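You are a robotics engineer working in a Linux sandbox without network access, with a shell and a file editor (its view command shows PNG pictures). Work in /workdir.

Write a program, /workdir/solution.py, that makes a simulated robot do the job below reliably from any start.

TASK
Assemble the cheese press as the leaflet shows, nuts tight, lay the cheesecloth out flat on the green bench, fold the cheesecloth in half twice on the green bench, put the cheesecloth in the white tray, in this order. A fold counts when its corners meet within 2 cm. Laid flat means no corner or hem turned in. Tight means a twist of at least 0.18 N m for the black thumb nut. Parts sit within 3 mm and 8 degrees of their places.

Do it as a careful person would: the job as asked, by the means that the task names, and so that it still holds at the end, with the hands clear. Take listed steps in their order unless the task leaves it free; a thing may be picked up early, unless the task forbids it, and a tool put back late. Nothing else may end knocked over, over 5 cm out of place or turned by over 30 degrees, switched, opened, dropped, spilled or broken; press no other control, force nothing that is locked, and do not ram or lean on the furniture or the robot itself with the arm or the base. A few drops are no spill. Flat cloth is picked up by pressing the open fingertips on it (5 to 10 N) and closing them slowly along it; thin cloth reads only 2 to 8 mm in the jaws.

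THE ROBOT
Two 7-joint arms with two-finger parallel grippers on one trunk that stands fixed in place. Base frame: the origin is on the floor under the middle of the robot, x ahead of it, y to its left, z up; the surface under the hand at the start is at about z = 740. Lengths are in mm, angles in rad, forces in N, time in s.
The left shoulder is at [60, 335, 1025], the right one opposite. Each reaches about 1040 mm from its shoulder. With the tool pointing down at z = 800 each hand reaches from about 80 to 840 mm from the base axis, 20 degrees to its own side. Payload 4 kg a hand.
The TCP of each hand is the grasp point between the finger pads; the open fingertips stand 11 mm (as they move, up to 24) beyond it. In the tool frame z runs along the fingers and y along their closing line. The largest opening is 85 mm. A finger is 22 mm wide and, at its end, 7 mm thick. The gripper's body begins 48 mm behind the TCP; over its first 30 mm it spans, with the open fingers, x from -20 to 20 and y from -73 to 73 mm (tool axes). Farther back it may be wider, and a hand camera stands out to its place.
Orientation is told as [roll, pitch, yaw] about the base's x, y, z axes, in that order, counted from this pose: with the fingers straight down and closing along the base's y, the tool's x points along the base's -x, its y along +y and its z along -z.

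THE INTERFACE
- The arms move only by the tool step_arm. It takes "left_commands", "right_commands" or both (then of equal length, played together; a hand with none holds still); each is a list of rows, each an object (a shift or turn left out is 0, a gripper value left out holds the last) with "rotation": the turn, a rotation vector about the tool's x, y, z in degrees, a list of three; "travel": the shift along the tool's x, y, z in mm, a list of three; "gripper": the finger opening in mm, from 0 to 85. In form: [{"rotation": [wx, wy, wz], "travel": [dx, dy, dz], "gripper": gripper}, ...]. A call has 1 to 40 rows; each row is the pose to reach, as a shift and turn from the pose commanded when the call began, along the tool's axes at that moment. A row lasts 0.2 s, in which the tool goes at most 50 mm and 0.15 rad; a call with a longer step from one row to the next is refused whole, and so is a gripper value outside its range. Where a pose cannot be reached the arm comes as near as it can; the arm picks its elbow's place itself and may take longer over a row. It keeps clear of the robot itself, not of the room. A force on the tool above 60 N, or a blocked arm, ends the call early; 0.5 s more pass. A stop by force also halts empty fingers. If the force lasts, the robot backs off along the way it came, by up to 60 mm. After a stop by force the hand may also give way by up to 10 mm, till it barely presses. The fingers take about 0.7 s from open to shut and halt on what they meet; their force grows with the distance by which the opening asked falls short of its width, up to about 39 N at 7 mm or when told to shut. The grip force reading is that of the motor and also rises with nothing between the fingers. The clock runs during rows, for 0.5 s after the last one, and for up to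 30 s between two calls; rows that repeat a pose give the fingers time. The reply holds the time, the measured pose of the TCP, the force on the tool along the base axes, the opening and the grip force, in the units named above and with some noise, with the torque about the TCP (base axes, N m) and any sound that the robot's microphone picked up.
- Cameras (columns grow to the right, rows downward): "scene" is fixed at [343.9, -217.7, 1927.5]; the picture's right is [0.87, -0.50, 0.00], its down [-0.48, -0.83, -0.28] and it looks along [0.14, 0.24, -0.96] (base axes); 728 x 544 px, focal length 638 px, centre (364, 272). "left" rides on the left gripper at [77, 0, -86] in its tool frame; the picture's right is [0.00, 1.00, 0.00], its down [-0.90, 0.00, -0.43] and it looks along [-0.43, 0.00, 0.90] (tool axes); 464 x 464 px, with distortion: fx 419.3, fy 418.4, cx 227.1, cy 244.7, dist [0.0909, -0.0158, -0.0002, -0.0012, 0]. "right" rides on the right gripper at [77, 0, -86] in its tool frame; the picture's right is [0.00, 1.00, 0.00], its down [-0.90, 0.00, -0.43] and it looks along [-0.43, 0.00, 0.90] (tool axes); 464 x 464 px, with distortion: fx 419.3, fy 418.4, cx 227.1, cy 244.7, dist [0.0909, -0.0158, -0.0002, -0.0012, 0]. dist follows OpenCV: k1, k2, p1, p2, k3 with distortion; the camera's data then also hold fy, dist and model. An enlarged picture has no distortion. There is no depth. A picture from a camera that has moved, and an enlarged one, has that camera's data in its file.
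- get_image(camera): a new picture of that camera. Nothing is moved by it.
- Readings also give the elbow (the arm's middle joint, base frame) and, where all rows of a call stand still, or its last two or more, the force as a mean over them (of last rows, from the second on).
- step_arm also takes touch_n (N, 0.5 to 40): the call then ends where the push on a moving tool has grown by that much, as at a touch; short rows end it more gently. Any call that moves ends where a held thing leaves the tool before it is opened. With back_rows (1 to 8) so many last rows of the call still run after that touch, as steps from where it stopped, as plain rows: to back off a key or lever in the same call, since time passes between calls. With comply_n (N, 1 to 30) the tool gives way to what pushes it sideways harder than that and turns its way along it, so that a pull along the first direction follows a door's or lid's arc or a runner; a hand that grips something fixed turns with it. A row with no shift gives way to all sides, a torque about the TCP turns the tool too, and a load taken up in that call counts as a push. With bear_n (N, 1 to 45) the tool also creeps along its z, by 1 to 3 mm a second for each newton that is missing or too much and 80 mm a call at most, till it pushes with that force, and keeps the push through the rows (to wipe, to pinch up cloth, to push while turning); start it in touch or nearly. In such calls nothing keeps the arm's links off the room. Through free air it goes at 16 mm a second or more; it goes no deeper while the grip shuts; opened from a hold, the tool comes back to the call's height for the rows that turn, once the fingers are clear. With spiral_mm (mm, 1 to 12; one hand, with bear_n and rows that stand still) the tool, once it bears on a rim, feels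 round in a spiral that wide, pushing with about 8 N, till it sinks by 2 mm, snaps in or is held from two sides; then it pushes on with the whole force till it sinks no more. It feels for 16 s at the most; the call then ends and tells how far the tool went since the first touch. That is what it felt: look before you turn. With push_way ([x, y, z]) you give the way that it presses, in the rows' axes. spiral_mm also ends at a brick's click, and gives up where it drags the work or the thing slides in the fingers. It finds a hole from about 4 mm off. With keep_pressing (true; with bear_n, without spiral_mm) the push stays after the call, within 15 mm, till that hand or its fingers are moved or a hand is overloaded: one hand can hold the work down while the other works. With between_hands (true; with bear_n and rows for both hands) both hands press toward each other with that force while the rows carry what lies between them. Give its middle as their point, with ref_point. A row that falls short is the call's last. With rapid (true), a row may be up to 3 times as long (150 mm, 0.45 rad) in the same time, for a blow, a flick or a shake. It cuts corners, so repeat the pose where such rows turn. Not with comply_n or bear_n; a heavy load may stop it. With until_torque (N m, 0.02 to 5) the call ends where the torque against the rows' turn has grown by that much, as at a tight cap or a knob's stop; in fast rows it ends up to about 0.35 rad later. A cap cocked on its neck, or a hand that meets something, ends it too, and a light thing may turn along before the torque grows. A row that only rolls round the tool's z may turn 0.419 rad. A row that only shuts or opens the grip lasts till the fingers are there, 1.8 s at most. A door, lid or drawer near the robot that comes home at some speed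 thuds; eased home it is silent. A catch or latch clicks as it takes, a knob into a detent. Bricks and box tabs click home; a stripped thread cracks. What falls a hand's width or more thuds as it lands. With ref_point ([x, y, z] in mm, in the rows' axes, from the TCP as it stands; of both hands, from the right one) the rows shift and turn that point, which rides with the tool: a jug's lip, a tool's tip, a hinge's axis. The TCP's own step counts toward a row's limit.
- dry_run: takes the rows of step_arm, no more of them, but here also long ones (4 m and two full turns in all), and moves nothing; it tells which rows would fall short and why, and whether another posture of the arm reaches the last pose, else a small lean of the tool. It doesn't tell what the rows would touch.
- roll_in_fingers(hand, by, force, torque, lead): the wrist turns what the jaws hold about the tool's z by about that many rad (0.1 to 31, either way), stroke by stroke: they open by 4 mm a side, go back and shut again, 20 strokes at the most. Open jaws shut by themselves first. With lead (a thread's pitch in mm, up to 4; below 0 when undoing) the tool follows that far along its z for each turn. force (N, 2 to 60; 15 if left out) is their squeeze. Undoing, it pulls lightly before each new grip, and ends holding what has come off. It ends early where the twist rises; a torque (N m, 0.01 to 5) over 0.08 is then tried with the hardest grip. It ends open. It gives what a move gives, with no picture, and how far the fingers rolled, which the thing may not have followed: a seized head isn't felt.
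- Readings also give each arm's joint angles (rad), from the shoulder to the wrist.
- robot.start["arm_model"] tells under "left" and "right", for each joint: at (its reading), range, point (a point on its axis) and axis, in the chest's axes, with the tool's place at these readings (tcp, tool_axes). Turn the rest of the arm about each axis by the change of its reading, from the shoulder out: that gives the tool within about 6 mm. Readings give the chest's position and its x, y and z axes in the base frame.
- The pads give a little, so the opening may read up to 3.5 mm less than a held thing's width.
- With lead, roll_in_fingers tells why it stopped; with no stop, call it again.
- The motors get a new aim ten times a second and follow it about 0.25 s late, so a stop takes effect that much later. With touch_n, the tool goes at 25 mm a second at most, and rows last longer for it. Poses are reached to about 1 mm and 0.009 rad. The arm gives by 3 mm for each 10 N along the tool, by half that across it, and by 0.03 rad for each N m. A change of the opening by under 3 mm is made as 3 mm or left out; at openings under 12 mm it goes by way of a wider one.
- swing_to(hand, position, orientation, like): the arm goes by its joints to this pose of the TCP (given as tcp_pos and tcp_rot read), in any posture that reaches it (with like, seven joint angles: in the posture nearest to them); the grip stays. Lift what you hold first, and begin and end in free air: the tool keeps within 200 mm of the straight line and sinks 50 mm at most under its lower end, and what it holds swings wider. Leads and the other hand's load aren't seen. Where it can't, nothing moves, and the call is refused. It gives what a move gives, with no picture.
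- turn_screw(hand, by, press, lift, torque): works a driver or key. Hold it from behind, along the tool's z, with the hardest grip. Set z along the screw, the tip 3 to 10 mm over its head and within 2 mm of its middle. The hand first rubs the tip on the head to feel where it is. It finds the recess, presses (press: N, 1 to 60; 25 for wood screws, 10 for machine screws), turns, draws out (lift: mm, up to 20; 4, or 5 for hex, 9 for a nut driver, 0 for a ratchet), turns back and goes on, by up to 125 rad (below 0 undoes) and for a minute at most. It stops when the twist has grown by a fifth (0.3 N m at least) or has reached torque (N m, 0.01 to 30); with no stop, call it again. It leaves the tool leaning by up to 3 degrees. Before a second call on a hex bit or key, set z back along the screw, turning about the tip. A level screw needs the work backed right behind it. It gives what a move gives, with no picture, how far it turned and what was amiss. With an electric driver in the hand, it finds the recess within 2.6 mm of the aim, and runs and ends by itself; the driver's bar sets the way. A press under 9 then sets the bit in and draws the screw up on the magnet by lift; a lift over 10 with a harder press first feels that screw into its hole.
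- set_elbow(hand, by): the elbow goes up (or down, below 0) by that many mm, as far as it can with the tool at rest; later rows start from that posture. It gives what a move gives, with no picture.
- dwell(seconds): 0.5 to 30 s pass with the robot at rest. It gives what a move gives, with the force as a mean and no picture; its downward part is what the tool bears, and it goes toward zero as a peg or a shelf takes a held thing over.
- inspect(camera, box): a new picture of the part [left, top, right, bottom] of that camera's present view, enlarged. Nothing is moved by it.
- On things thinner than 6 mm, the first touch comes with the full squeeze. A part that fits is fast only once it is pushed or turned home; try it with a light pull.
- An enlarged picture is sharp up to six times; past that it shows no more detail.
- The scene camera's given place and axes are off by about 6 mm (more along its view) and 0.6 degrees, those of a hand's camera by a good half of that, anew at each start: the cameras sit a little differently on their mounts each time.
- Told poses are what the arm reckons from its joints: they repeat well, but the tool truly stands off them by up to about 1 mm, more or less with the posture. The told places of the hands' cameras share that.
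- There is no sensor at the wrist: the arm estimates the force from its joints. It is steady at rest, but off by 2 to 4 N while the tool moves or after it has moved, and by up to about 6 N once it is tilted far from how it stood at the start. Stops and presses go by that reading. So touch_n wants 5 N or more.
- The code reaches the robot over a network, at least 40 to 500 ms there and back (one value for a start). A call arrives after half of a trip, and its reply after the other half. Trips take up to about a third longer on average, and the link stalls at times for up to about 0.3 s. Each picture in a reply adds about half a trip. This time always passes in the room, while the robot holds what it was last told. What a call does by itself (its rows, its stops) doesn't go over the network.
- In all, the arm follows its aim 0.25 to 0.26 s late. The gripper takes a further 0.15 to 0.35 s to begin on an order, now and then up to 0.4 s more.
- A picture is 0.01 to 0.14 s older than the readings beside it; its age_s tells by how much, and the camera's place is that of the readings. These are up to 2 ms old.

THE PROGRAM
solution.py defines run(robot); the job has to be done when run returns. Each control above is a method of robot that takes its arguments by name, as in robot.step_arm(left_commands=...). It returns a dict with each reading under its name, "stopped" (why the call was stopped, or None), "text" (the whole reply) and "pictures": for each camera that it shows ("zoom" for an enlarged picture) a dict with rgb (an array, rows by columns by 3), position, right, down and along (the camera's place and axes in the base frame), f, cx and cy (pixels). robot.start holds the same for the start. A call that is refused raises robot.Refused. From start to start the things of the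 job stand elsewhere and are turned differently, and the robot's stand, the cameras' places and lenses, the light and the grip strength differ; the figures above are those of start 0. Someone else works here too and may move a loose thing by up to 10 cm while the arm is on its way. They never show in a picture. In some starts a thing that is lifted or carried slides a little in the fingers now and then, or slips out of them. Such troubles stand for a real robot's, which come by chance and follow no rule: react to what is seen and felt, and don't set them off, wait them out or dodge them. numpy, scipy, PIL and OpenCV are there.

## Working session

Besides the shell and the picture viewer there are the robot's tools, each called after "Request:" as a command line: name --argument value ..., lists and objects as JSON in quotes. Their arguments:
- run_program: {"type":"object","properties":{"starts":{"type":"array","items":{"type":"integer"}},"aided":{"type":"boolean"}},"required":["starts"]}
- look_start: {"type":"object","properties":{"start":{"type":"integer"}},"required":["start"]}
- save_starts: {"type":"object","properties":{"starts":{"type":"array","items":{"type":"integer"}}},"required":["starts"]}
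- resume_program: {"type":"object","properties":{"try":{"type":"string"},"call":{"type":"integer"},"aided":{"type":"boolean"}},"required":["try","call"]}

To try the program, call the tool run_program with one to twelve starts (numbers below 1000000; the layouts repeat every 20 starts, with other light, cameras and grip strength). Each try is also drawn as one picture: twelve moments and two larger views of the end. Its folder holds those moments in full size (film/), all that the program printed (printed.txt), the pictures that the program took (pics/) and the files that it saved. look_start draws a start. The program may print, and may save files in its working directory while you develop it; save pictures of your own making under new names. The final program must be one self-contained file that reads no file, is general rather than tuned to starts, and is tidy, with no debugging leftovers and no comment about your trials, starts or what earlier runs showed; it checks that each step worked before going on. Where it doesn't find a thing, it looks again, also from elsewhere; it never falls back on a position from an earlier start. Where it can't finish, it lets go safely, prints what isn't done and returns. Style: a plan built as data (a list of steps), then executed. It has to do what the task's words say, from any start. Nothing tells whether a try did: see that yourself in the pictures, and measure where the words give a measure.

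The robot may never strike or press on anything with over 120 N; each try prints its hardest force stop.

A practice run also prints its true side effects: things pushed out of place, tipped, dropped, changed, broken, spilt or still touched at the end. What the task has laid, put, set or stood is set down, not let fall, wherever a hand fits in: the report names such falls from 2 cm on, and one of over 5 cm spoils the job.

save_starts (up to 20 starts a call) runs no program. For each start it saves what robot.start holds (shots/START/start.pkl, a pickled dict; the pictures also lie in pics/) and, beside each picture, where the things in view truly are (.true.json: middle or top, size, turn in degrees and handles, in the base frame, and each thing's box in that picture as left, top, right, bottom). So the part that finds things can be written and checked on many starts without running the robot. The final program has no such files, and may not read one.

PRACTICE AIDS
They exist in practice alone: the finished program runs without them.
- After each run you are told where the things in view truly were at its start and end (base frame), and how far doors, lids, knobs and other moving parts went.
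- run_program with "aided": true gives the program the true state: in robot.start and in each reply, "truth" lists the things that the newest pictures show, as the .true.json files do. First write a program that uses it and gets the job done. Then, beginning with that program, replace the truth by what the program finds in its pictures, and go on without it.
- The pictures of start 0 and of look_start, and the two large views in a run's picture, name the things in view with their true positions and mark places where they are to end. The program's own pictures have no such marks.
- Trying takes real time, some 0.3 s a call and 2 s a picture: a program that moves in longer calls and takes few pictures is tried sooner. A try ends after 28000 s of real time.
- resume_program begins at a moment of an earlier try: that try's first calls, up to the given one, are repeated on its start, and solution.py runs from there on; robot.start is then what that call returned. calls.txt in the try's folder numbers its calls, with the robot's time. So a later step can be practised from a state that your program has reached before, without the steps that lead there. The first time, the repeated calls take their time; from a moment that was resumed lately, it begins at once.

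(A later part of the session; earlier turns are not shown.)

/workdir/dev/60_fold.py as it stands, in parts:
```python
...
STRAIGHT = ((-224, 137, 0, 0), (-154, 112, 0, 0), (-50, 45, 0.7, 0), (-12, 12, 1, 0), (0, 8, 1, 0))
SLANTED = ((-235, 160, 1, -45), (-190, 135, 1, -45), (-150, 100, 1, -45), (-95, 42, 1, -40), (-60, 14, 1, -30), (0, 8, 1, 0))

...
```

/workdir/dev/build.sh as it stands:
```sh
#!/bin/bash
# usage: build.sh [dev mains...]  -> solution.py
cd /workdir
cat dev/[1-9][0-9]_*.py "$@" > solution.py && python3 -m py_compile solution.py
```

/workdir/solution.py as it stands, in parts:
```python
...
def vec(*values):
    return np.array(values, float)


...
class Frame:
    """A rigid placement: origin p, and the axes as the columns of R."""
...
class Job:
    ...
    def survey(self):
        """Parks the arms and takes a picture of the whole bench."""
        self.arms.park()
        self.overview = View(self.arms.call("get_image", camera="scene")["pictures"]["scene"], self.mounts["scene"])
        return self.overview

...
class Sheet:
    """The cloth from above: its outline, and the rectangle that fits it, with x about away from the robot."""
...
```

```bash
cd /workdir && cat dev/40_press.py; cat dev/mock.py
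```

```text
# ---------------------------------------------------------------- the press: finding things

@dataclass(eq=False)
class Part:
    """A part of the press and how it is handled. Heights are counted from its underside.

    The fingers close on width, aside from its axis, with their tips at the height tips. In the base's frame
    it meets its guide at the height mouth and ends at the height seat. It may hang askew in the hand by slack.
    """
    kind: Kind
    width: float
    aside: float
    tips: float
    mouth: float
    seat: float
    slack: float
    footprint: tuple

    @property
    def opening(self):
        return self.width + 20


HOOP_PART = Part(HOOP, width=4.3, aside=41, tips=29, mouth=29, seat=23, slack=0.06, footprint=((0, 55),))
FOLLOWER_PART = Part(FOLLOWER, width=32, aside=0, tips=45, mouth=75, seat=29, slack=0.06, footprint=((0, 50),))
BAR_PART = Part(BAR, width=30, aside=0, tips=2, mouth=ROD_TOP, seat=99, slack=0.11,
                footprint=((-80, 25), (-45, 25), (0, 42), (45, 25), (80, 25)))
NUT_PART = Part(NUT, width=32, aside=0, tips=5, mouth=ROD_TOP, seat=124, slack=0.12, footprint=((0, 42),))
NUT_RUN = 36.0
NUT_PITCH = 1.25
NUT_TORQUE = 0.35
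PRESS_AREA = vec(520, 200, BENCH), 420


def over(point, height, yaw=None):
    """The left hand's pose above a point."""
    yaw = easy_yaw("left", point) if yaw is None else yaw
    return within_reach("left", Pose(at_height(point, height), yaw))


def look_from(job, pose, **options):
    job.arms.travel("left", pose, **options)
    return job.look("left")


def with_press(job, view):
    """Tells the view which parts already stand on the base."""
    view.blockers += [(part.kind.shape, job.base @ Frame(vec(x, 0, part.seat))) for part, x in job.fitted]
    return view


def sight_base(job, view, slack=1.0):
    """Corrects the base's place by this picture. Returns whether it shows the base there."""
    frame = fit([view], BASE.shape, job.base, vec(slack, slack, 0.1, 1e-4, 1e-4, slack / 120), (4 + 3 * slack, 5, 4, 3, 2, 2))
    choices = [(frame, agreement([view], BASE.shape, frame) + 0.05)]
    if choices[0][1] < 0.55:
        choices.append(find_nearby(view, BASE, job.base, 25))
    frame, rating = max(choices, key=lambda choice: choice[1])
    if rating > 0.5:
        job.base = Frame(at_height(frame.p, BENCH), about_z(frame.yaw))
    return rating > 0.5


def find_base(job):
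    """Finds the base from afar and then from above. The first time, this also calibrates the cameras."""
    for seen in find_from_afar(job.survey(), BASE, *PRESS_AREA)[:2]:
        centre = easy_yaw("left", seen.p)
        view = look_from(job, over(seen.p + along(centre) * -20, 965))
        view.blockers += [(part.kind.shape, seen @ Frame(vec(x, 0, part.seat))) for part, x in job.fitted]
        frame, rating = find_nearby(view, BASE, seen, 45)
        if rating < 0.35:
            continue
        if job.base is None:
            views = [view] + [look_from(job, over(frame.p - along(yaw) * 20, height, yaw), height=945)
                              for yaw, height in ((centre + 2.1, 945), (centre - 2.1, 965))]
            frame = fit(views, BASE.shape, frame, vec(8, 8, 0.3, 1e-3, 1e-3, 0.1), (14, 10, 6, 4, 3, 2, 2), job.mounts["left"])
            if agreement(views, BASE.shape, frame) < 0.55:
                job.mounts["left"][:] = 0
                continue
            job.add_landmark(seen.place(UP * 23), frame.place(UP * 23))
        elif wrap(frame.yaw - job.base.yaw) ** 2 > (PI / 2) ** 2:
            frame = frame @ Frame(np.zeros(3), about_z(PI))
        job.base = frame
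        return
    raise Trouble("the base was not found")


def inspect_press(job, x=0.0):
    """A picture of the press from above the place x, with the base's place checked."""
    for _ in range(2):
        spot = job.base.place(vec(x, 0, 0))
        yaw = nearest_yaw(job.base.yaw + PI / 2, easy_yaw("left", spot), PI)
        view = with_press(job, look_from(job, over(spot + along(yaw) * -15, 960, yaw), height=950))
        if sight_base(job, view, slack=3.0):
            return view
        find_base(job)
    raise Trouble("the base cannot be made out")


def rods_of(base):
    return [base.place(vec(x, 0, 0)) for x in (-ROD_X, ROD_X)]


def bring_in_reach(job):
    """Slides the bare base, held by its round boss, till the left hand can stand upright over both rods."""
    def range_of(base):
        return max(norm((rod - shoulder("left"))[:2]) for rod in rods_of(base))

    if range_of(job.base) < 688:
        return
    arms = job.arms
    away = at_height(job.base.p - shoulder("left"), 0)
    shift = unit(away) * min(0.0, 666 - norm(away))
    for turn in np.linspace(0, wrap(heading(away) + PI / 2 - job.base.yaw, PI), 13):
        if range_of(Frame(job.base.p + shift, about_z(job.base.yaw + turn))) < 676:
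            break
    yaw = nearest_yaw(job.base.yaw + PI / 4, easy_yaw("left", job.base.p) - turn / 2, PI / 2)
    grasp = within_reach("left", Pose(job.base.p + UP * (23 + fingertip(85)), yaw))
    arms.travel("left", within_reach("left", grasp.shifted(UP * 130)), grip=85)
    arms.move("left", grasp.shifted(UP * 15), speed=100)
    arms.lower("left", grasp.p[2] - 3)
    arms.move("left", arms.aim["left"].shifted(UP * (fingertip(76) - fingertip(85) + 0.7)), grip=85)
    arms.grip("left", 0)
    if arms.gap("left") > 70:
        arms.move("left", Pose(arms.aim["left"].p + shift, yaw + turn, grasp.lean), speed=40)
    arms.grip("left", 85)
    arms.move("left", within_reach("left", arms.aim["left"].shifted(UP * 140)), speed=120)
    find_base(job)
    if range_of(job.base) > 692:
        raise Trouble("the base is still out of reach")


def elbow_room(job, pose, opening):
    """The least distance of the hand from the base's rods, and of its fingers from the loose nuts."""
    def flat(points):
        return pose.frame.local(np.array([at_height(point, pose.p[2]) for point in points]).reshape(-1, 3))[:, :2]

    hand = [((77, 0), 34), ((0, 0), 48), ((0, 48), 30), ((0, -48), 30)]
    room = [norm(rod - centre) - radius for rod in flat(rods_of(job.base)) for centre, radius in hand]
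    nuts = [nut for nut in flat([nut.p for nut in job.loose_nuts]) if norm(nut) > 22]
    return min(room + [norm(nut - (0, side * (opening / 2 + 4))) - 24 for nut in nuts for side in (-1, 1)])


def grasp_for(job, part, frame):
    """The pose in which the left hand takes a part that lies at frame."""
    axis, easy, lean = frame.R[:, 2], easy_yaw("left", frame.p), np.zeros(3)
    if part.kind.period:
        choices = [(frame.yaw + turn, shift) for turn in (0, PI) for shift in (0, -30, 30)]
        lean = swing(UP, axis) * 0.4 * (frame.tilt > part.slack)
    elif frame.tilt > part.slack:
        choices = [(heading(axis) + turn, 0) for turn in (0, PI)]
    else:
        choices = [(easy + turn * PI / 6, 0) for turn in range(-4, 5)]
    rated = []
    for yaw, shift in choices:
        pinched = frame.place(vec(shift, 0, part.tips + 6)) + along(yaw + PI / 2) * part.aside
        pose = Pose(pinched + turned(lean) @ UP * (fingertip(part.width) - 6), nearest_yaw(yaw, easy), lean)
        twist = abs(pose.yaw - easy)
        rated.append((min(elbow_room(job, pose, part.opening), 6) - twist - 0.2 * abs(shift) - 100 * (twist > 2.6), pose))
    return within_reach("left", max(rated, key=lambda item: item[0])[1])


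def home_in(job, part, guess):
    """Follows a part with the hand's camera till the hand stands over its grasp. Returns its frame, or None."""
    frame, last = guess, None
    for looks in range(4):
        grasp = grasp_for(job, part, frame)
        if looks and norm((grasp.p - last.p)[:2]) < 8 and abs(grasp.yaw - last.yaw) < 0.25:
            return frame
        if looks == 3:
            return None
        height = grasp.p[2] + 45 + part.kind.spread
        view = look_from(job, over(grasp.p - along(grasp.yaw) * 0.2 * part.kind.spread, height, grasp.yaw),
                         height=height if looks else TRAVEL_Z, grip=85)
        frame, rating = find_nearby(view, part.kind, frame, 30)
        if rating < 0.5:
            return None
        last = grasp


def find_part(job, part):
    """Finds a loose part and leaves the left hand above it."""
    def loose(kind):
        found = find_from_afar(job.overview, kind, *PRESS_AREA)
        taken = [job.scene.pixels(job.base.place(vec(x, 0, other.seat + other.kind.shape.face))) for other, x in job.fitted]
        return [frame for frame in found
                if all(norm(job.scene.pixels(frame.place(UP * kind.shape.face)) - pixel) > 9 for pixel in taken)]

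    job.survey()
    job.loose_nuts = loose(NUT)[:2]
    for seen in loose(part.kind)[:4]:
        frame = home_in(job, part, seen)
        if frame is not None:
            top = UP * part.kind.shape.face
            if frame.tilt < part.slack and norm((frame.p - seen.p)[:2]) < 12:
                job.add_landmark(job.scene.on_level(job.scene.pixels(seen.place(top)), frame.place(top)[2]), frame.place(top))
            return frame
    raise Trouble(f"no loose {part.kind.name} was found")


# ---------------------------------------------------------------- the press: putting parts in place

def take(job, part, frame):
    """Picks the part up, and notes where it sits in the tool's frame."""
    arms = job.arms
    grasp = grasp_for(job, part, frame)
    arms.move("left", grasp.shifted(UP * 45), grasp.shifted(UP * 30), grip=part.opening)
    short = arms.lower("left", grasp.p[2])
    if short > 9:
        raise Trouble(f"something is in the way of the fingers at the {part.kind.name}")
    if short > 1.5:
        arms.move("left", arms.aim["left"].shifted(UP * 2))
    arms.grip("left", 0)
    if not part.width - 3.5 < arms.gap("left") < part.width + 7:
        raise Trouble(f"the fingers missed the {part.kind.name}")
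    job.carried = part, arms.tool("left").inverse() @ frame
    if arms.move("left", arms.aim["left"].shifted(UP * 30), speed=80) or arms.gap("left") < part.width - 3.5:
        raise Trouble(f"the {part.kind.name} slipped")


def let_go(job, part):
    job.arms.grip("left", part.opening)
    job.carried = None
    job.arms.move("left", within_reach("left", job.arms.aim["left"].shifted(UP * 45)), speed=120)


def pose_for(held, target):
    """The left hand's pose that brings the part, held so, to target."""
    return Pose.of(target @ held.inverse(), easy_yaw("left", target.p))


def upright(held):
    """The frame of a round part, turned about its own axis so that its x lies along the tool's."""
    axis = held.R[:, 2]
    ahead = unit(vec(-1, 0, 0) + axis * axis[0])
    return Frame(held.p, np.column_stack([ahead, np.cross(axis, ahead), axis]))


def set_down(job):
    """Stands the carried part on a free spot of the bench. Returns about where it is then."""
    part, held = job.carried
    spot = job.free_spot(part.footprint)
    yaw = nearest_yaw(spot.yaw, easy_yaw("left", spot.p), PI)
    held = upright(held)
    level = pose_for(held, Frame(spot.p, about_z(yaw)))
    pose = Pose(level.p, yaw, level.lean * min(1.0, 0.2 / max(norm(level.lean), 0.2)))
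    pose = within_reach("left", pose.shifted(spot.p - (pose.frame @ held).p))
    job.arms.travel("left", pose.shifted(UP * 22))
    job.arms.lower("left", pose.p[2] - 4, touch=6)
    let_go(job, part)
    return Frame(spot.p, about_z(yaw))


def fetch(job, part, frame=None):
    """Gets the part square into the hand. One that lies tilted or awkwardly is first stood on the bench."""
    for _ in range(3):
        frame = frame or find_part(job, part)
        take(job, part, frame)
        if job.carried[1].tilt < part.slack:
            return
        frame = home_in(job, part, set_down(job))
    raise Trouble(f"the {part.kind.name} does not lie level")


def sight_held(job, view):
    """Measures how the carried part sits in the hand now."""
    part, held = job.carried
    tool = job.arms.tool("left")
    tilt = 0.015 if part is NUT_PART else 0.05
    doubt = vec(2, 2, 1.5, tilt, tilt, 0.02 if part.kind.period else 1e-3)
    frames = [fit([view], part.kind.shape, tool @ Frame(held.p + vec(x, 0, z), held.R), doubt, (12, 9, 6, 4, 3, 2, 2))
              for x, z in ((0, 0), (3, 0), (-3, 0), (0, 4))]
    ratings = [agreement([view], part.kind.shape, frame) - 0.005 * norm(tool.local(frame.p) - held.p) for frame in frames]
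    frame = frames[int(np.argmax(ratings))]
    job.carried = part, upright(tool.inverse() @ frame)
    view.blockers.append((part.kind.shape, frame))
    if max(ratings) < 0.35 or job.carried[1].tilt > 2 * part.slack:
        raise Trouble(f"the {part.kind.name} has shifted in the fingers")


def insert(job, part, x):
    """Lowers the carried part onto its seat at the place x along the base, and lets go."""
    arms = job.arms

    def pose_at(height):
        place = job.base.place(vec(x, 0, height))
        yaw = nearest_yaw(job.base.yaw + (PI / 2 if part is NUT_PART else 0), easy_yaw("left", place), PI)
        return pose_for(upright(job.carried[1]), Frame(place, about_z(yaw)))

    for attempt in range(2):
        view = look_from(job, within_reach("left", pose_at(part.mouth + 25)), height=pose_at(ROD_TOP + 25).p[2])
        sight_held(job, view)
        if sight_base(job, with_press(job, view)):
            break
        if attempt:
            raise Trouble("the base cannot be made out")
        find_base(job)
    arms.settle("left", pose_at(part.mouth + 5))
    floor, speed = pose_at(part.seat).p[2] - 4, 10 if part is NUT_PART else 25
    short = arms.lower("left", floor, speed=speed)
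    if short > 7.5:
        arms.play({"left": [arms.aim["left"]] * 2}, bear_n=10, spiral_mm=3)
        short = arms.lower("left", floor, touch=9, speed=speed)
    if part is NUT_PART:
        sight_held(job, job.look("left"))
        short = (arms.tool("left") @ job.carried[1]).p[2] - (BENCH + part.seat - 4)
    if short > 14:
        arms.move("left", pose_at(part.mouth + 10), speed=60)
        raise Trouble(f"the {part.kind.name} does not go in")
    job.fitted.append((part, x))
    let_go(job, part)


def check_seat(job, part, x):
    """Looks at the part's seat. Returns the part's frame if it lies askew there, and whether it sits right."""
    view = inspect_press(job, x)
    view.blockers.pop(1 + job.fitted.index((part, x)))
    seat, shape = job.base @ Frame(vec(x, 0, part.seat)), part.kind.shape
    doubt = vec(1.5, 1.5, 2, 0.01, 0.01, 0.01 if part.kind.period else 1e-3)
    if part is NUT_PART:
        frames = [fit([view], shape, Frame(seat.p + UP * rise), doubt) for rise in (-7, 0, 7)]
        return None, max(agreement([view], shape, frame) for frame in frames) > 0.5
    level = fit([view], shape, seat, doubt)
    frame, rating = find_nearby(view, part.kind, seat, 25)
    if agreement([view], shape, level) > max(0.45, rating - 0.06):
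        frame = level
    elif rating < 0.57:
        return None, False
    off = seat.local(frame.p)
    return frame, norm(off[:2]) < 2.7 and abs(off[2]) < 3.5 and frame.tilt < 0.06


def install(job, part, x=0.0):
    """Puts a part on the press and checks that it sits there. One left askew on its seat is put in anew."""
    frame = None
    for _ in range(3):
        if (part, x) not in job.fitted:
            fetch(job, part, frame)
            insert(job, part, x)
        frame, seated = check_seat(job, part, x)
        if seated:
            return
        job.fitted.remove((part, x))
    raise Trouble(f"the {part.kind.name} does not sit right")


# ---------------------------------------------------------------- the press: the nuts

def steady_base(job):
    """Holds the base down with the right hand's fingertips, so that it cannot turn with a nut."""
    arms = job.arms
    inspect_press(job)
    corners = [job.base.place(vec(x, y, 23)) for x in (-84, 84) for y in (-46, 46)]
    spot = min(corners, key=lambda corner: norm(corner - shoulder("right")))
    back = unit(at_height(shoulder("right") - spot, 0))
    pose = Pose(spot + back * 15.6 + UP * 21.6, easy_yaw("right", spot), 1.05 * np.cross(UP, back))
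    arms.move("left", within_reach("left", arms.aim["left"].at(1010)))
    arms.travel("right", pose.shifted(back * 70 + UP * 70), grip=0)
    arms.move("right", pose.shifted(UP * 12), pose.shifted(UP * 3), speed=100)
    arms.press_down({"right": [arms.aim["right"]] * 6}, 25, keep_pressing=True)
    if norm(arms.tool("right").p - pose.p) > 9:
        raise Trouble("the right hand did not come to rest on the base")


def release_base(job):
    arms = job.arms
    arms.resync("right")
    lifted = arms.aim["right"].shifted(UP * 12)
    arms.move("right", lifted, lifted.shifted(UP * 20 - 90 * lifted.frame.R[:, 2]), speed=100)


def turn_nut(job, x):
    """Screws a nut some way down its rod. Returns whether it has come tight on the bar."""
    arms = job.arms
    sunk = min(job.wound[x], NUT_RUN) * NUT_PITCH / (2 * PI)
    grasp = job.base.place(vec(x, 0, NUT_PART.seat - sunk + NUT_PART.tips + fingertip(NUT_PART.width)))
    arms.travel("left", Pose(grasp + UP * 35, easy_yaw("left", grasp)), height=940, grip=NUT_PART.opening - 8)
    arms.settle("left", Pose(grasp, easy_yaw("left", grasp)))
    reply = arms.call("roll_in_fingers", hand="left", by=float(np.clip(NUT_RUN - job.wound[x], 5, 15)),
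                      torque=NUT_TORQUE, lead=NUT_PITCH)
    arms.resync("left")
    let_go(job, NUT_PART)
    if "nothing" in (reply["stopped"] or ""):
        raise Trouble("the fingers missed the nut")
    job.wound[x] += reply["fingers rolled"]
    return "torque asked for" in (reply["stopped"] or "") and job.wound[x] > NUT_RUN - 12


def tighten_nuts(job):
    """Screws the two nuts down by turns, so that the bar stays level, till both are tight."""
    steady_base(job)
    tight = [False]
    for x in (-ROD_X, ROD_X) * 8:
        tight.append(turn_nut(job, x))
        if all(tight[-2:]):
            release_base(job)
            if not all(check_seat(job, NUT_PART, x)[1] for x in job.wound):
                raise Trouble("a nut is not on its rod")
            return
    raise Trouble("the nuts do not come tight")
import pickle,json,glob,sys,os,runpy,copy,numpy as np
from scipy.spatial.transform import Rotation as Rt
FD=np.diag([-1.,1,-1])
class Robot:
    class Refused(Exception): pass
    def __init__(s,n):
        s.start=pickle.load(open(f'/workdir/shots/{n}/start.pkl','rb'))
        T=json.load(open(sorted(glob.glob(f'/workdir/shots/{n}/pics/*scene*.true.json'))[0])); s.start['truth']=T if isinstance(T,list) else T['things']
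        s.r={k:v for k,v in s.start.items() if k!='pictures'}; s.r['text']=''; s.r['stopped']=None; s.n=0
    def rep(s,**p): s.n+=1; return {**copy.deepcopy({k:v for k,v in s.r.items() if k!='arm_model'}),'pictures':p}
    def step_arm(s,**k):
        for h in('left','right'):
            R=k.get(h+'_commands')
            if not R: continue
            assert len(R)<=40
            p=np.array(s.r[h+'_tcp_pos']); M=Rt.from_euler('xyz',s.r[h+'_tcp_rot']).as_matrix()@FD; lt=np.zeros(3); lr=Rt.identity()
            for r in R:
                t=np.array(r['travel']); q=Rt.from_rotvec(np.radians(r['rotation']))
                if np.linalg.norm(t-lt)>50.01 or (q*lr.inv()).magnitude()>.4191 or np.linalg.norm((q*lr.inv()).as_rotvec()[:2])>.1501: print('LONG ROW',h,t-lt,(q*lr.inv()).magnitude())
                lt,lr=t,q
                if 'gripper' in r: assert 0<=r['gripper']<=85; s.r[h+'_finger_gap']=max(3,r['gripper'])
            s.r[h+'_tcp_pos']=(p+M@lt).tolist(); s.r[h+'_tcp_rot']=Rt.from_matrix(M@lr.as_matrix()@FD).as_euler('xyz').tolist(); s.j(h)
        return s.rep()
    def j(s,h):
        sd=1 if h=='left' else -1; p=s.r[h+'_tcp_pos']; y=s.r[h+'_tcp_rot'][2]-np.pi-np.arctan2(p[1]-335*sd,p[0]-60)
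        s.r[h+'_joint angles']=[0,.5,0,1.4,0,1.3,-sd*((y+np.pi)%(2*np.pi)-np.pi)]
    def swing_to(s,hand,position,orientation,like=None):
        s.r[hand+'_tcp_pos']=position; s.r[hand+'_tcp_rot']=orientation; s.j(hand); return s.rep()
    def get_image(s,camera): return s.rep(**{camera:s.start['pictures']['scene']})
    def inspect(s,camera,box): return s.rep(zoom=s.start['pictures'][camera])
    def __getattr__(s,n): return lambda **k:s.rep()
for a in sys.argv[1:]:
    d=f'/tmp/mock_start{a}'; os.system(f'rm -rf {d}; mkdir {d}'); os.chdir(d); R=Robot(2)
    runpy.run_path('/workdir/solution.py')['run'](R)
    L=open('log.txt').read().strip().split('\n') if os.path.exists('log.txt') else ['']
    print(a,'calls',R.n,L[-1][:100])
```

```bash
cd /workdir && grep -n "time_s" dev/*.py | head -5; cat > /tmp/m.py <<'E'
Sheet.measures=lambda s,z,t:t!=45; Sheet.lies_flat=lambda s,t:t>3; Sheet.corner_gap=lambda *a:0
import sys
Sheet.apart=lambda *a:155 if sys._getframe(1).f_code.co_name=='fold_once' else 300
def _fb(job): job.base=Frame(vec(600,280,740))
PLAN[0].action=_fb
PLAN[8].action=lambda job:job.survey()
PLAN=PLAN[:1]+PLAN[8:]
E
dev/build.sh /tmp/m.py && python3 dev/mock.py 24 2>&1 | tail -8; dev/build.sh && wc -l solution.py && tail -5 solution.py && cat dev/20_vision.py dev/30_parts.py; grep -n "#" solution.py | grep -v -- "-----"
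```

```text
dev/80_exec.py:85:        if job.arms.reading["time_s"] > plan[index].until:
dev/aid.py:27:    print(tag,'t',g.reading['time_s'],*[f"{h[0]}: {g.tool(h).p} F{g.force(h)} gap {g.gap(h)} grip {g.reading[h+'_grasp_force']}" for h in hands], g.reading['stopped'] or '')
dev/aid.py:46:        extra=[l for l in r['text'].split('\n') if not re.match(r'(left_|right_|chest|time_s|(left|right) joints allow)',l)]
dev/main_f1.py:11:    print('real',round(time.time()-t0),'robot',g.reading['time_s'])
dev/main_h4.py:31:    t=job.arms.reading['time_s']
put the cloth in the tray: the cloth has come unfolded
put the cloth in the tray: the cloth has come unfolded
put the cloth in the tray: the cloth has come unfolded
put the cloth in the tray: the cloth has come unfolded
Not done: put the cloth in the tray; put the tray back in its place
24 calls 96 
1812 solution.py
        attempt(job, "put the tray back", return_tray)
        attempt(job, "let go", recover)
        print("Not done: " + "; ".join(step.name for step in left_over))
    else:
        print("Done: the press is assembled and the folded cloth lies in the tray.")


# ---------------------------------------------------------------- pictures

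MOUNT_DOUBT = vec(3.0, 3.0, 4.0, 0.007, 0.007, 0.007)


class View:
    """A picture with its camera, whose axes are right, down and along. Blockers are shapes in the way."""

    def __init__(self, picture, mount=np.zeros(6), blockers=()):
        self.rgb = np.asarray(picture["rgb"])[..., :3]
        self.smooth = cv2.GaussianBlur(self.rgb.astype(np.float32), (0, 0), 0.7)
        self.blockers = list(blockers)
        axes = np.column_stack([picture["right"], picture["down"], picture["along"]])
        self.told = Frame(vec(*picture["position"]), Rotation.from_matrix(axes).as_matrix())
        self.focal = vec(picture["f"], picture.get("fy", picture["f"]))
        self.centre = vec(picture["cx"], picture["cy"])
        self.dist = np.resize(np.asarray(picture.get("dist", np.zeros(5)), float), 5)
        self.size = vec(self.rgb.shape[1], self.rgb.shape[0])
        self.camera = self.told
        self.remount(mount)

    def remount(self, mount):
        """Sets how far the camera sits off its told place: a shift and a turn, in its own axes."""
        self.camera = self.told @ Frame(mount[:3], turned(mount[3:]))

    def distorted(self, xy):
        k1, k2, p1, p2, k3 = self.dist
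        x, y = xy[..., 0], xy[..., 1]
        r2 = np.minimum(x * x + y * y, 2.0)
        gain = 1 + r2 * (k1 + r2 * (k2 + r2 * k3))
        return np.stack([x * gain + 2 * p1 * x * y + p2 * (r2 + 2 * x * x),
                         y * gain + p1 * (r2 + 2 * y * y) + 2 * p2 * x * y], -1)

    def pixels(self, points):
        local = self.camera.local(points)
        return self.distorted(local[..., :2] / np.maximum(local[..., 2:], 1.0)) * self.focal + self.centre

    def rays(self, pixels):
        seen = (np.asarray(pixels, float) - self.centre) / self.focal
        xy = seen.copy()
        for _ in range(5):
            xy += seen - self.distorted(xy)
        return np.concatenate([xy, np.ones_like(xy[..., :1])], -1) @ self.camera.R.T

    def on_level(self, pixels, z):
        rays = self.rays(pixels)
        return self.camera.p + rays * (z - self.camera.p[2]) / rays[..., 2:]

    def shows(self, pixels, margin=2):
        return np.all((pixels >= margin) & (pixels <= self.size - 1 - margin), axis=-1)

    def tints(self, blur=1.0):
        """Redness, blueness and brightness as logarithms, so that a colour cast is a plain offset."""
        red, green, blue = cv2.split(np.log(cv2.GaussianBlur(self.rgb.astype(np.float32), (0, 0), blur) + 4))
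        return cv2.merge([red - green, blue - green, green])

    def bench_tints(self, blur=1.0):
        """The tints less those of the bench, which is the least red of what the picture shows."""
        tints = self.tints(blur)
        return tints - np.median(tints[tints[..., 0] < np.percentile(tints[..., 0], 15)], axis=0)


def sample(image, pixels):
    """The image's values at these pixels, which may be an array of any shape."""
    flat = np.asarray(pixels, np.float32).reshape(-1, 2)
    padded = np.resize(flat, (-(-len(flat) // 256), 256, 2))
    values = cv2.remap(image, padded, None, cv2.INTER_LINEAR, borderMode=cv2.BORDER_REPLICATE)
    return values.reshape(-1, *image.shape[2:])[:len(flat)].reshape(*np.shape(pixels)[:-1], *image.shape[2:])


def cleaned(mask, size=3):
    disc = cv2.getStructuringElement(cv2.MORPH_ELLIPSE, (size, size))
    return cv2.morphologyEx(cv2.morphologyEx(mask.astype(np.uint8), cv2.MORPH_OPEN, disc), cv2.MORPH_CLOSE, disc)


def contours_of(mask):
    found = cv2.findContours(mask.astype(np.uint8), cv2.RETR_EXTERNAL, cv2.CHAIN_APPROX_NONE)[0]
    return [c[:, 0].astype(float) for c in sorted(found, key=cv2.contourArea, reverse=True)]


def bench_area(tints, margin):
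    """A mask of the bench with all that lies on it, widened by margin pixels."""
    green = cleaned((tints[..., 0] < 0.09) & (np.abs(tints[..., 1]) < 0.08), 5)
    outlines = [c for c in contours_of(green) if len(c) > 40]
    if not outlines:
        return np.ones_like(green)
    hull = cv2.convexHull(np.concatenate(outlines).astype(np.int32))
    area = cv2.fillConvexPoly(np.zeros_like(green), hull, 1)
    return cv2.polylines(area, [hull], True, 1, max(1, int(2 * margin)))


# ---------------------------------------------------------------- the things of the job

def ring(radius, z):
    return np.array([along(i * PI / 6) * radius + UP * z for i in range(12)])


ROD_X = 72.0
ROD_TOP = 140.0
RODS = [body for x in (-ROD_X, ROD_X) for body in (Round(3.9, 24.2, ROD_TOP, x), Round(6.9, 24.1, 24.2, x))]
BAR_HOLES = [Round(4.85, 0.2, 17.9, x) for x in (-ROD_X, ROD_X)]

BASE = Kind("base", Shape([Block((-99.6, -59.5, 3.2), (99.6, 59.5, 22.7)), Round(38.1, 22.7, 26.8), *RODS], face=22.7),
            rest=BENCH, spread=118, patch=ring(50, 23), tint=(0.39, -0.16), period=PI)
HOOP = Kind("hoop", Shape([Round(43.1, 0.8, 51.6)], [Round(38.9, 0.8, 51.6)], face=51.6),
            rest=BENCH + 9, spread=45, patch=ring(41, 52), tint=(0.14, 0.18), tilt=0.2)
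FOLLOWER = Kind("follower", Shape([Round(37.5, 0.2, 13.2), Round(15.9, 13.2, 70.0)], face=13.2, spacing=3.0),
                rest=BENCH + 9, spread=45, patch=ring(27, 13), tint=(0.42, -0.18), tilt=0.2)
BAR = Kind("bar", Shape([Block((-92.1, -15.1, 0.2), (92.1, 15.1, 17.9))], BAR_HOLES, face=17.9),
           rest=BENCH + 13, spread=95, patch=segment(vec(-60, 0, 18), vec(60, 0, 18), 10)[0], tint=(0.47, 0.03),
           tilt=0.65, period=PI)
NUT = Kind("nut", Shape([Round(15.9, 5.6, 16.4)], [Round(4.05, 5.6, 16.4)], face=16.4, spacing=2.5),
           rest=BENCH + 7, spread=18, patch=ring(10, 16), tint=(0.23, 0.14), tilt=0.7)
TRAY = Kind("tray", Shape([Block((-120, -120, 0), (120, 120, 30))], [Block((-117, -117, 4), (117, 117, 30))], face=30, spacing=8.0),
            rest=BENCH, spread=170, patch=ring(118, 30), tint=(0.17, 0.11), period=PI / 2)
1614:# Ways to lay hanging cloth down, as stages (x, z, roll, y) of the ridge. The slant takes the shear out of a stack.
```

```bash
cd /workdir && for d in runs/07[1-5]_*; do l=$(grep -a '^F2\|^PATH\|^VAR\|^V ' $d/log.txt | tr '\n' ' ' | cut -c1-200); [ -n "$l" ] && echo "${d:5} $l"; done; for r in 072_start18 073_start18 074_start18; do echo $r; grep -n "^SLANTED\|^STRAIGHT\|SLANT\|PATHS\b" runs/$r/solution.py | cut -c1-220; done; cat dev/main_h3.py | head -43
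```

```text
071_start18 V {} F2 [161, 162] SPREAD 125/125 x [52, 52, -53, -52] y [-9, 40, -2, -29] z [1, 13, 1, 1] 
071_start19 V {} F2 [192, 134] SPREAD 231/231 x [-3, 148, -63, -81] y [23, -3, 18, -38] z [1, 6, 1, 1] 
071_start22 V {'bias': 10, 'roll': 0.4} F2 [152, 118] SPREAD 211/211 x [120, 28, -59, -88] y [4, 29, -4, -29] z [1, 1, 5, 4] 
071_start25 V {'far': 'across', 'farop': 28} F2 [177, 190] SPREAD 190/190 x [81, 35, -51, -65] y [42, 43, -4, -80] z [1, 4, 1, 4] 
071_start26 V {'bias': 0, 'roll': 0.8} F2 [191, 137] SPREAD 211/211 x [41, 112, -54, -99] y [-40, 4, 31, 5] z [0, 9, 1, 6] 
071_start32 V {'far': 'across', 'farop': 50} F2 [140, 165] SPREAD 93/93 x [43, -18, -16, -10] y [48, -23, -1, -24] z [1, 4, 1, 2] 
071_start73 V {'far': 'across', 'farop': 50, 'bias': 0, 'roll': 0.55} F2 [153, 174] SPREAD 130/130 x [39, 42, -29, -53] y [-26, 34, 46, -54] z [1, 10, 1, 1] 
072_start18 V {} 
072_start19 V {} F2 [157, 160] SPREAD 11/16 x [6, -1, -1, -4] y [-4, -1, 4, 2] z [1, 12, 14, 11] 
072_start22 V {} 
072_start25 V {'splay': 0.36, 'inset': 15} 
072_start26 V {'sweep': False} F2 [153, 162] SPREAD 43/43 x [-6, 18, 13, -25] y [-3, 1, 7, -4] z [1, 1, 1, 1] 
072_start32 V {'sweep': False} F2 [159, 161] SPREAD 37/37 x [16, -4, -2, -9] y [-14, 10, 18, -14] z [4, 4, 4, 1] 
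072_start73 V {'splay': 0.12, 'inset': 11} F2 [159, 158] SPREAD 38/38 x [16, -1, 1, -15] y [-20, 10, 15, -4] z [1, 4, 3, 1] 
073_start18 V {'inset': 34} F2 SPOILT the first fold has come apart 
073_start19 V {'inset': 34} F2 [157, 169] SPREAD 51/52 x [10, -1, -23, 14] y [-2, -2, 19, -15] z [1, 1, 10, 1] 
073_start22 V {'inset': 5, 'lean': 0.15} F2 [179, 157] SPREAD 69/69 x [13, -40, 6, 21] y [-22, 22, -1, 1] z [1, 1, 8, 1] 
073_start25 V {'inset': 24} F2 [160, 160] SPREAD 26/28 x [10, -7, -9, 7] y [-11, -1, 7, 4] z [1, 8, 10, 1] 
073_start26 V {'inset': 34} 
073_start32 V {'inset': 5, 'lean': 0.15} F2 [166, 159] SPREAD 21/21 x [11, -5, -8, 1] y [-5, 2, 3, -1] z [2, 8, 7, 2] 
073_start73 V {'inset': 24} F2 SPOILT the first fold has come apart 
074_start18 F2 [155, 161] SPREAD 22/24 x [10, 3, -10, -3] y [-4, -4, 5, 3] z [1, 4, 9, 1] 
074_start19 F2 [160, 156] SPREAD 14/15 x [7, -3, -4, 0] y [-4, 0, 4, 0] z [1, 7, 7, 1] 
074_start21 F2 [151, 158] SPREAD 40/41 x [1, 16, -11, -7] y [1, -19, 10, 8] z [1, 1, 12, 5] 
074_start24 F2 [170, 158] SPREAD 166/166 x [71, 78, -80, -69] y [-6, -28, 22, 11] z [1, 1, 12, 0] 
074_start26 F2 [158, 163] SPREAD 28/29 x [3, 12, -7, -8] y [0, -12, 5, 7] z [2, 1, 15, 9] 
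074_start27 F2 [157, 156] SPREAD 11/13 x [5, -2, -5, 2] y [-3, -2, 3, 2] z [1, 6, 7, 3] 
074_start28 F2 [161, 155] SPREAD 13/14 x [6, -4, -5, 3] y [-5, 3, 2, 1] z [1, 7, 6, 5] 
074_start73 F2 [160, 159] SPREAD 17/18 x [7, 0, -8, 2] y [-4, 0, 4, 0] z [1, 7, 8, 1] 
075_start16 F2 [158, 160] SPREAD 19/19 x [4, 6, -3, -7] y [0, -8, 3, 5] z [2, 3, 8, 1] 
072_start18
073_start18
1900:PATHS={'A':LAY_DOWN,
1919:        _ld(job,end,grips,PATHS[p])
074_start18
1901:PATHS={'A':LAY_DOWN,
1923:        _ld(job,end,g,PATHS[p])
N=startno()
VAR={18:{'inset':34},19:{'inset':34},22:{'inset':5,'lean':0.15},26:{'inset':34},32:{'inset':5,'lean':0.15},73:{'inset':24},25:{'inset':24}}
A=VAR.get(N,{}); print('V',A)
PATHS={'A':LAY_DOWN,
 'B':((-224,137,1),(-154,112,1),(-50,45,1),(-12,12,1),(0,8,1)),
 'C':((-235,160,1),(-190,135,1),(-150,100,1),(-95,42,1),(-60,14,1),(0,8,1)),
 'D':((-235,160,0),(-190,135,0),(-150,100,0.2),(-95,42,0.7),(-60,14,1),(0,8,1))}
ORDER={18:'ABCD',19:'CDAB',22:'BADC',26:'DCBA',32:'CABD',73:'ACDB',25:'BDAC'}.get(N,'ABCD')
def check_holding(job):
    if caller() in('pinch',) or caller()=='fold_over': print(' g',*[job.arms.gap(h) for h in job.pinched_at])
    _ch(job)
_pl=Arms.play
def _play(self,paths,grips=None,**o):
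    if grips==[0]*3: print(' g0',*[self.gap(h) for h in paths])
    return _pl(self,paths,grips,**o)
Arms.play=_play
_ld=lay_down
def lay_down(job,end,grips):
    second=caller(3)=='fold_again'; cam=[h for h in grips if grips[h][1]==1][0]
    for i,p in enumerate(ORDER):
        if i: carry(job,ridge_at(end,grips,-60,90,0.5),speed=130)
        if second and i==0: zs(job,'hang',cam)
        _ld(job,end,grips,PATHS[p])
        r=job.arms.call('get_image',camera='scene'); D=end.local(truecorners())
        if second:
            zs(job,'down'+str(i),cam)
            print(' ',p,spreadof(D),'x',I(D[:,0]),'y',I(D[:,1]-D[:,1].mean()),'z',I(D[:,2]+2))
        else: print(' ',p,'miss',I(D[3]-D[0]),I(D[2]-D[1]))
def open_along(job,*a): _oa(job,*a)
def f1(job):
    try: fold_once(job)
    except Spoilt as t: print('F1 SPOILT',t)
PLAN[10].action=f1
def f2(job):
    try: fold_again(job,**A)
    except Spoilt as t: print('F2 SPOILT',t)
PLAN[11].action=f2
for s in PLAN[9:]: s.tries=2
PLAN[9].tries=3
if 'mock' in os.getcwd():
    Sheet.measures=lambda *a:True; Sheet.lies_flat=True; Sheet.corner_gap=lambda *a:0
    PLAN[8].action=lambda job:job.survey()
PLAN=PLAN[:1]+PLAN[8:12]+PLAN[13:]
```

```bash
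cd /workdir && sed -n 1895,1935p runs/074_start18/solution.py | cut -c1-200; for s in 18 19 27 28 73 21 26; do echo "== $s"; grep -a -A14 '^F1' runs/074_start$s/log.txt | grep -a '^  [A-H] \|^F2' | cut -c1-110; done
```

```text
    if 'mock' in os.getcwd(): job.base=Frame(vec(600,280,740)); return
    job.survey(); b=thing(LAST[0],'cheese press base')[0]
    job.base=Frame(at_height(b['centre'],BENCH),about_z(math.radians(b['yaw'])))
PLAN[0].action=_fb
N=startno()
PRESS=N in(205,219)
PATHS={'A':LAY_DOWN,
 'E':((-235,160,1,-45),(-190,135,1,-45),(-150,100,1,-45),(-95,42,1,-40),(-60,14,1,-30),(0,8,1,0)),
 'F':((-224,137,0,-25),(-154,112,0,-25),(-50,45,0.7,-25),(-16,12,1,-25),(-6,8,1,-25),(0,8,1,0)),
 'G':LAY_DOWN}
ORDER=('AEFG','EFGA','FGAE','GAEF')[N%4]
def check_holding(job):
    if caller() in('pinch',) or caller()=='fold_over': print(' g',*[job.arms.gap(h) for h in job.pinched_at])
    _ch(job)
_ga=gather
def gather(job,nips,*a):
    _ga(job,nips,*a)
    if not all(holds_cloth(job,h) for h in nips): print(' MISS',[h for h in nips if not holds_cloth(job,h)])
_pt=pull_taut
def pull_taut(job,sheet,hand):
    print(' pull',hand[0],I(sheet.size),I([sheet.apart(0,2),sheet.apart(1,3)])); _pt(job,sheet,hand)
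_ld=lay_down
def lay_down(job,end,grips):
    if caller(3)!='fold_again': return _ld(job,end,grips)
    cam=[h for h in grips if grips[h][1]==1][0]; print(' far',cam); zs(job,'hang',cam)
    for i,p in enumerate(ORDER):
        g={h:(y,c,0.0) for h,(y,c,s) in grips.items()} if p=='G' else grips
        if i: carry(job,ridge_at(end,g,-60,90,0.5),speed=130)
        _ld(job,end,g,PATHS[p])
        r=job.arms.call('get_image',camera='scene'); D=end.local(truecorners())
        print(' ',p,spreadof(D),'x',I(D[:,0]+140),'y',I(D[:,1]-grips[cam][0]))
def open_along(job,*a): _oa(job,*a)
_att2=attempt
def attempt(job,name,action,*a):
    t=job.arms.reading['time_s']
    if not PRESS and name.startswith('lay') and t>290: print('TIME CAP'); return Trouble('cap')
    r=_att2(job,name,action,*a)
    if PRESS: print(name[:14],round(job.arms.reading['time_s']))
    return r
if PRESS:
    PLAN[0].action=find_base
== 18
  F 27/29 x [-1, -3, -11, -10] y [9, -4, -16, -9]
  G 25/26 x [-3, -5, -10, -10] y [17, 1, -7, -3]
  A 25/26 x [-3, -2, -12, -10] y [13, 3, -10, -6]
  E 22/23 x [-3, -3, -12, -10] y [7, 1, -12, -6]
F2 [155, 161] SPREAD 22/24 x [10, 3, -10, -3] y [-4, -4, 5, 3] z [1, 4, 9, 1]
== 19
  G 14/16 x [2, -5, -4, -5] y [16, 3, 4, 6]
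  A 16/17 x [3, -2, -5, -2] y [16, 1, 2, 7]
  E 11/12 x [1, -1, -5, -2] y [9, 2, 0, 4]
  F 14/15 x [2, -2, -6, -2] y [8, -3, -4, 0]
F2 [160, 156] SPREAD 14/15 x [7, -3, -4, 0] y [-4, 0, 4, 0] z [1, 7, 7, 1]
== 27
  G 12/13 x [5, 3, -1, 3] y [18, 9, 8, 15]
  A 14/15 x [4, 2, -3, -1] y [17, 7, 6, 14]
  E 7/9 x [5, 4, 0, -1] y [11, 10, 7, 11]
  F 12/14 x [5, 4, -1, 0] y [15, 7, 5, 13]
F2 [157, 156] SPREAD 11/13 x [5, -2, -5, 2] y [-3, -2, 3, 2] z [1, 6, 7, 3]
== 28
== 73
  E 18/20 x [3, -4, -7, -9] y [0, -5, -14, -8]
  F 15/17 x [2, -2, -7, -2] y [-4, -5, -15, -5]
  G 17/18 x [-2, -6, -10, -7] y [3, -4, -12, -4]
  A 16/18 x [-2, -5, -8, -5] y [4, -3, -11, -1]
F2 [160, 159] SPREAD 17/18 x [7, 0, -8, 2] y [-4, 0, 4, 0] z [1, 7, 8, 1]
== 21
  E 31/33 x [-5, 14, -9, -11] y [-6, 13, -8, -3]
  F 38/39 x [-6, 18, -10, -10] y [-7, 15, -11, -8]
  G 36/38 x [-20, 0, -26, -26] y [-1, 14, -11, -7]
  A 41/42 x [2, 24, -7, -5] y [14, 27, 1, 6]
F2 [151, 158] SPREAD 40/41 x [1, 16, -11, -7] y [1, -19, 10, 8] z [1, 1, 12, 5]
== 26
  F 23/28 x [4, 14, 0, 0] y [1, 10, -7, -5]
  G 20/22 x [0, 10, -1, -3] y [7, 13, 0, -1]
  A 24/27 x [6, 16, 1, -2] y [11, 14, -2, -1]
  E 28/30 x [3, 16, -1, -3] y [6, 15, -4, -4]
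F2 [158, 163] SPREAD 28/29 x [3, 12, -7, -8] y [0, -12, 5, 7] z [2, 1, 15, 9]
```

```bash
cd /workdir && python3 - <<'E'
p='dev/60_fold.py'; s=open(p).read()
a='SLANTED = ((-235, 160, 1, -45), (-190, 135, 1, -45), (-150, 100, 1, -45), (-95, 42, 1, -40), (-60, 14, 1, -30), (0, 8, 1, 0))'
b='SLANTED = ((-235, 160, 1, -58), (-190, 135, 1, -58), (-150, 100, 1, -58), (-95, 42, 1, -52), (-60, 14, 1, -38), (0, 8, 1, 0))'
assert a in s; open(p,'w').write(s.replace(a,b))
E
dev/build.sh /tmp/m.py && python3 dev/mock.py 24 2>&1 | tail -3; dev/build.sh && cp solution.py dev/final077.txt && tail -3 solution.py && grep -c "truth\|open(\|pickle" solution.py
```

```text
put the cloth in the tray: the cloth has come unfolded
Not done: put the cloth in the tray; put the tray back in its place
24 calls 96 
        print("Not done: " + "; ".join(step.name for step in left_over))
    else:
        print("Done: the press is assembled and the folded cloth lies in the tray.")
0
```

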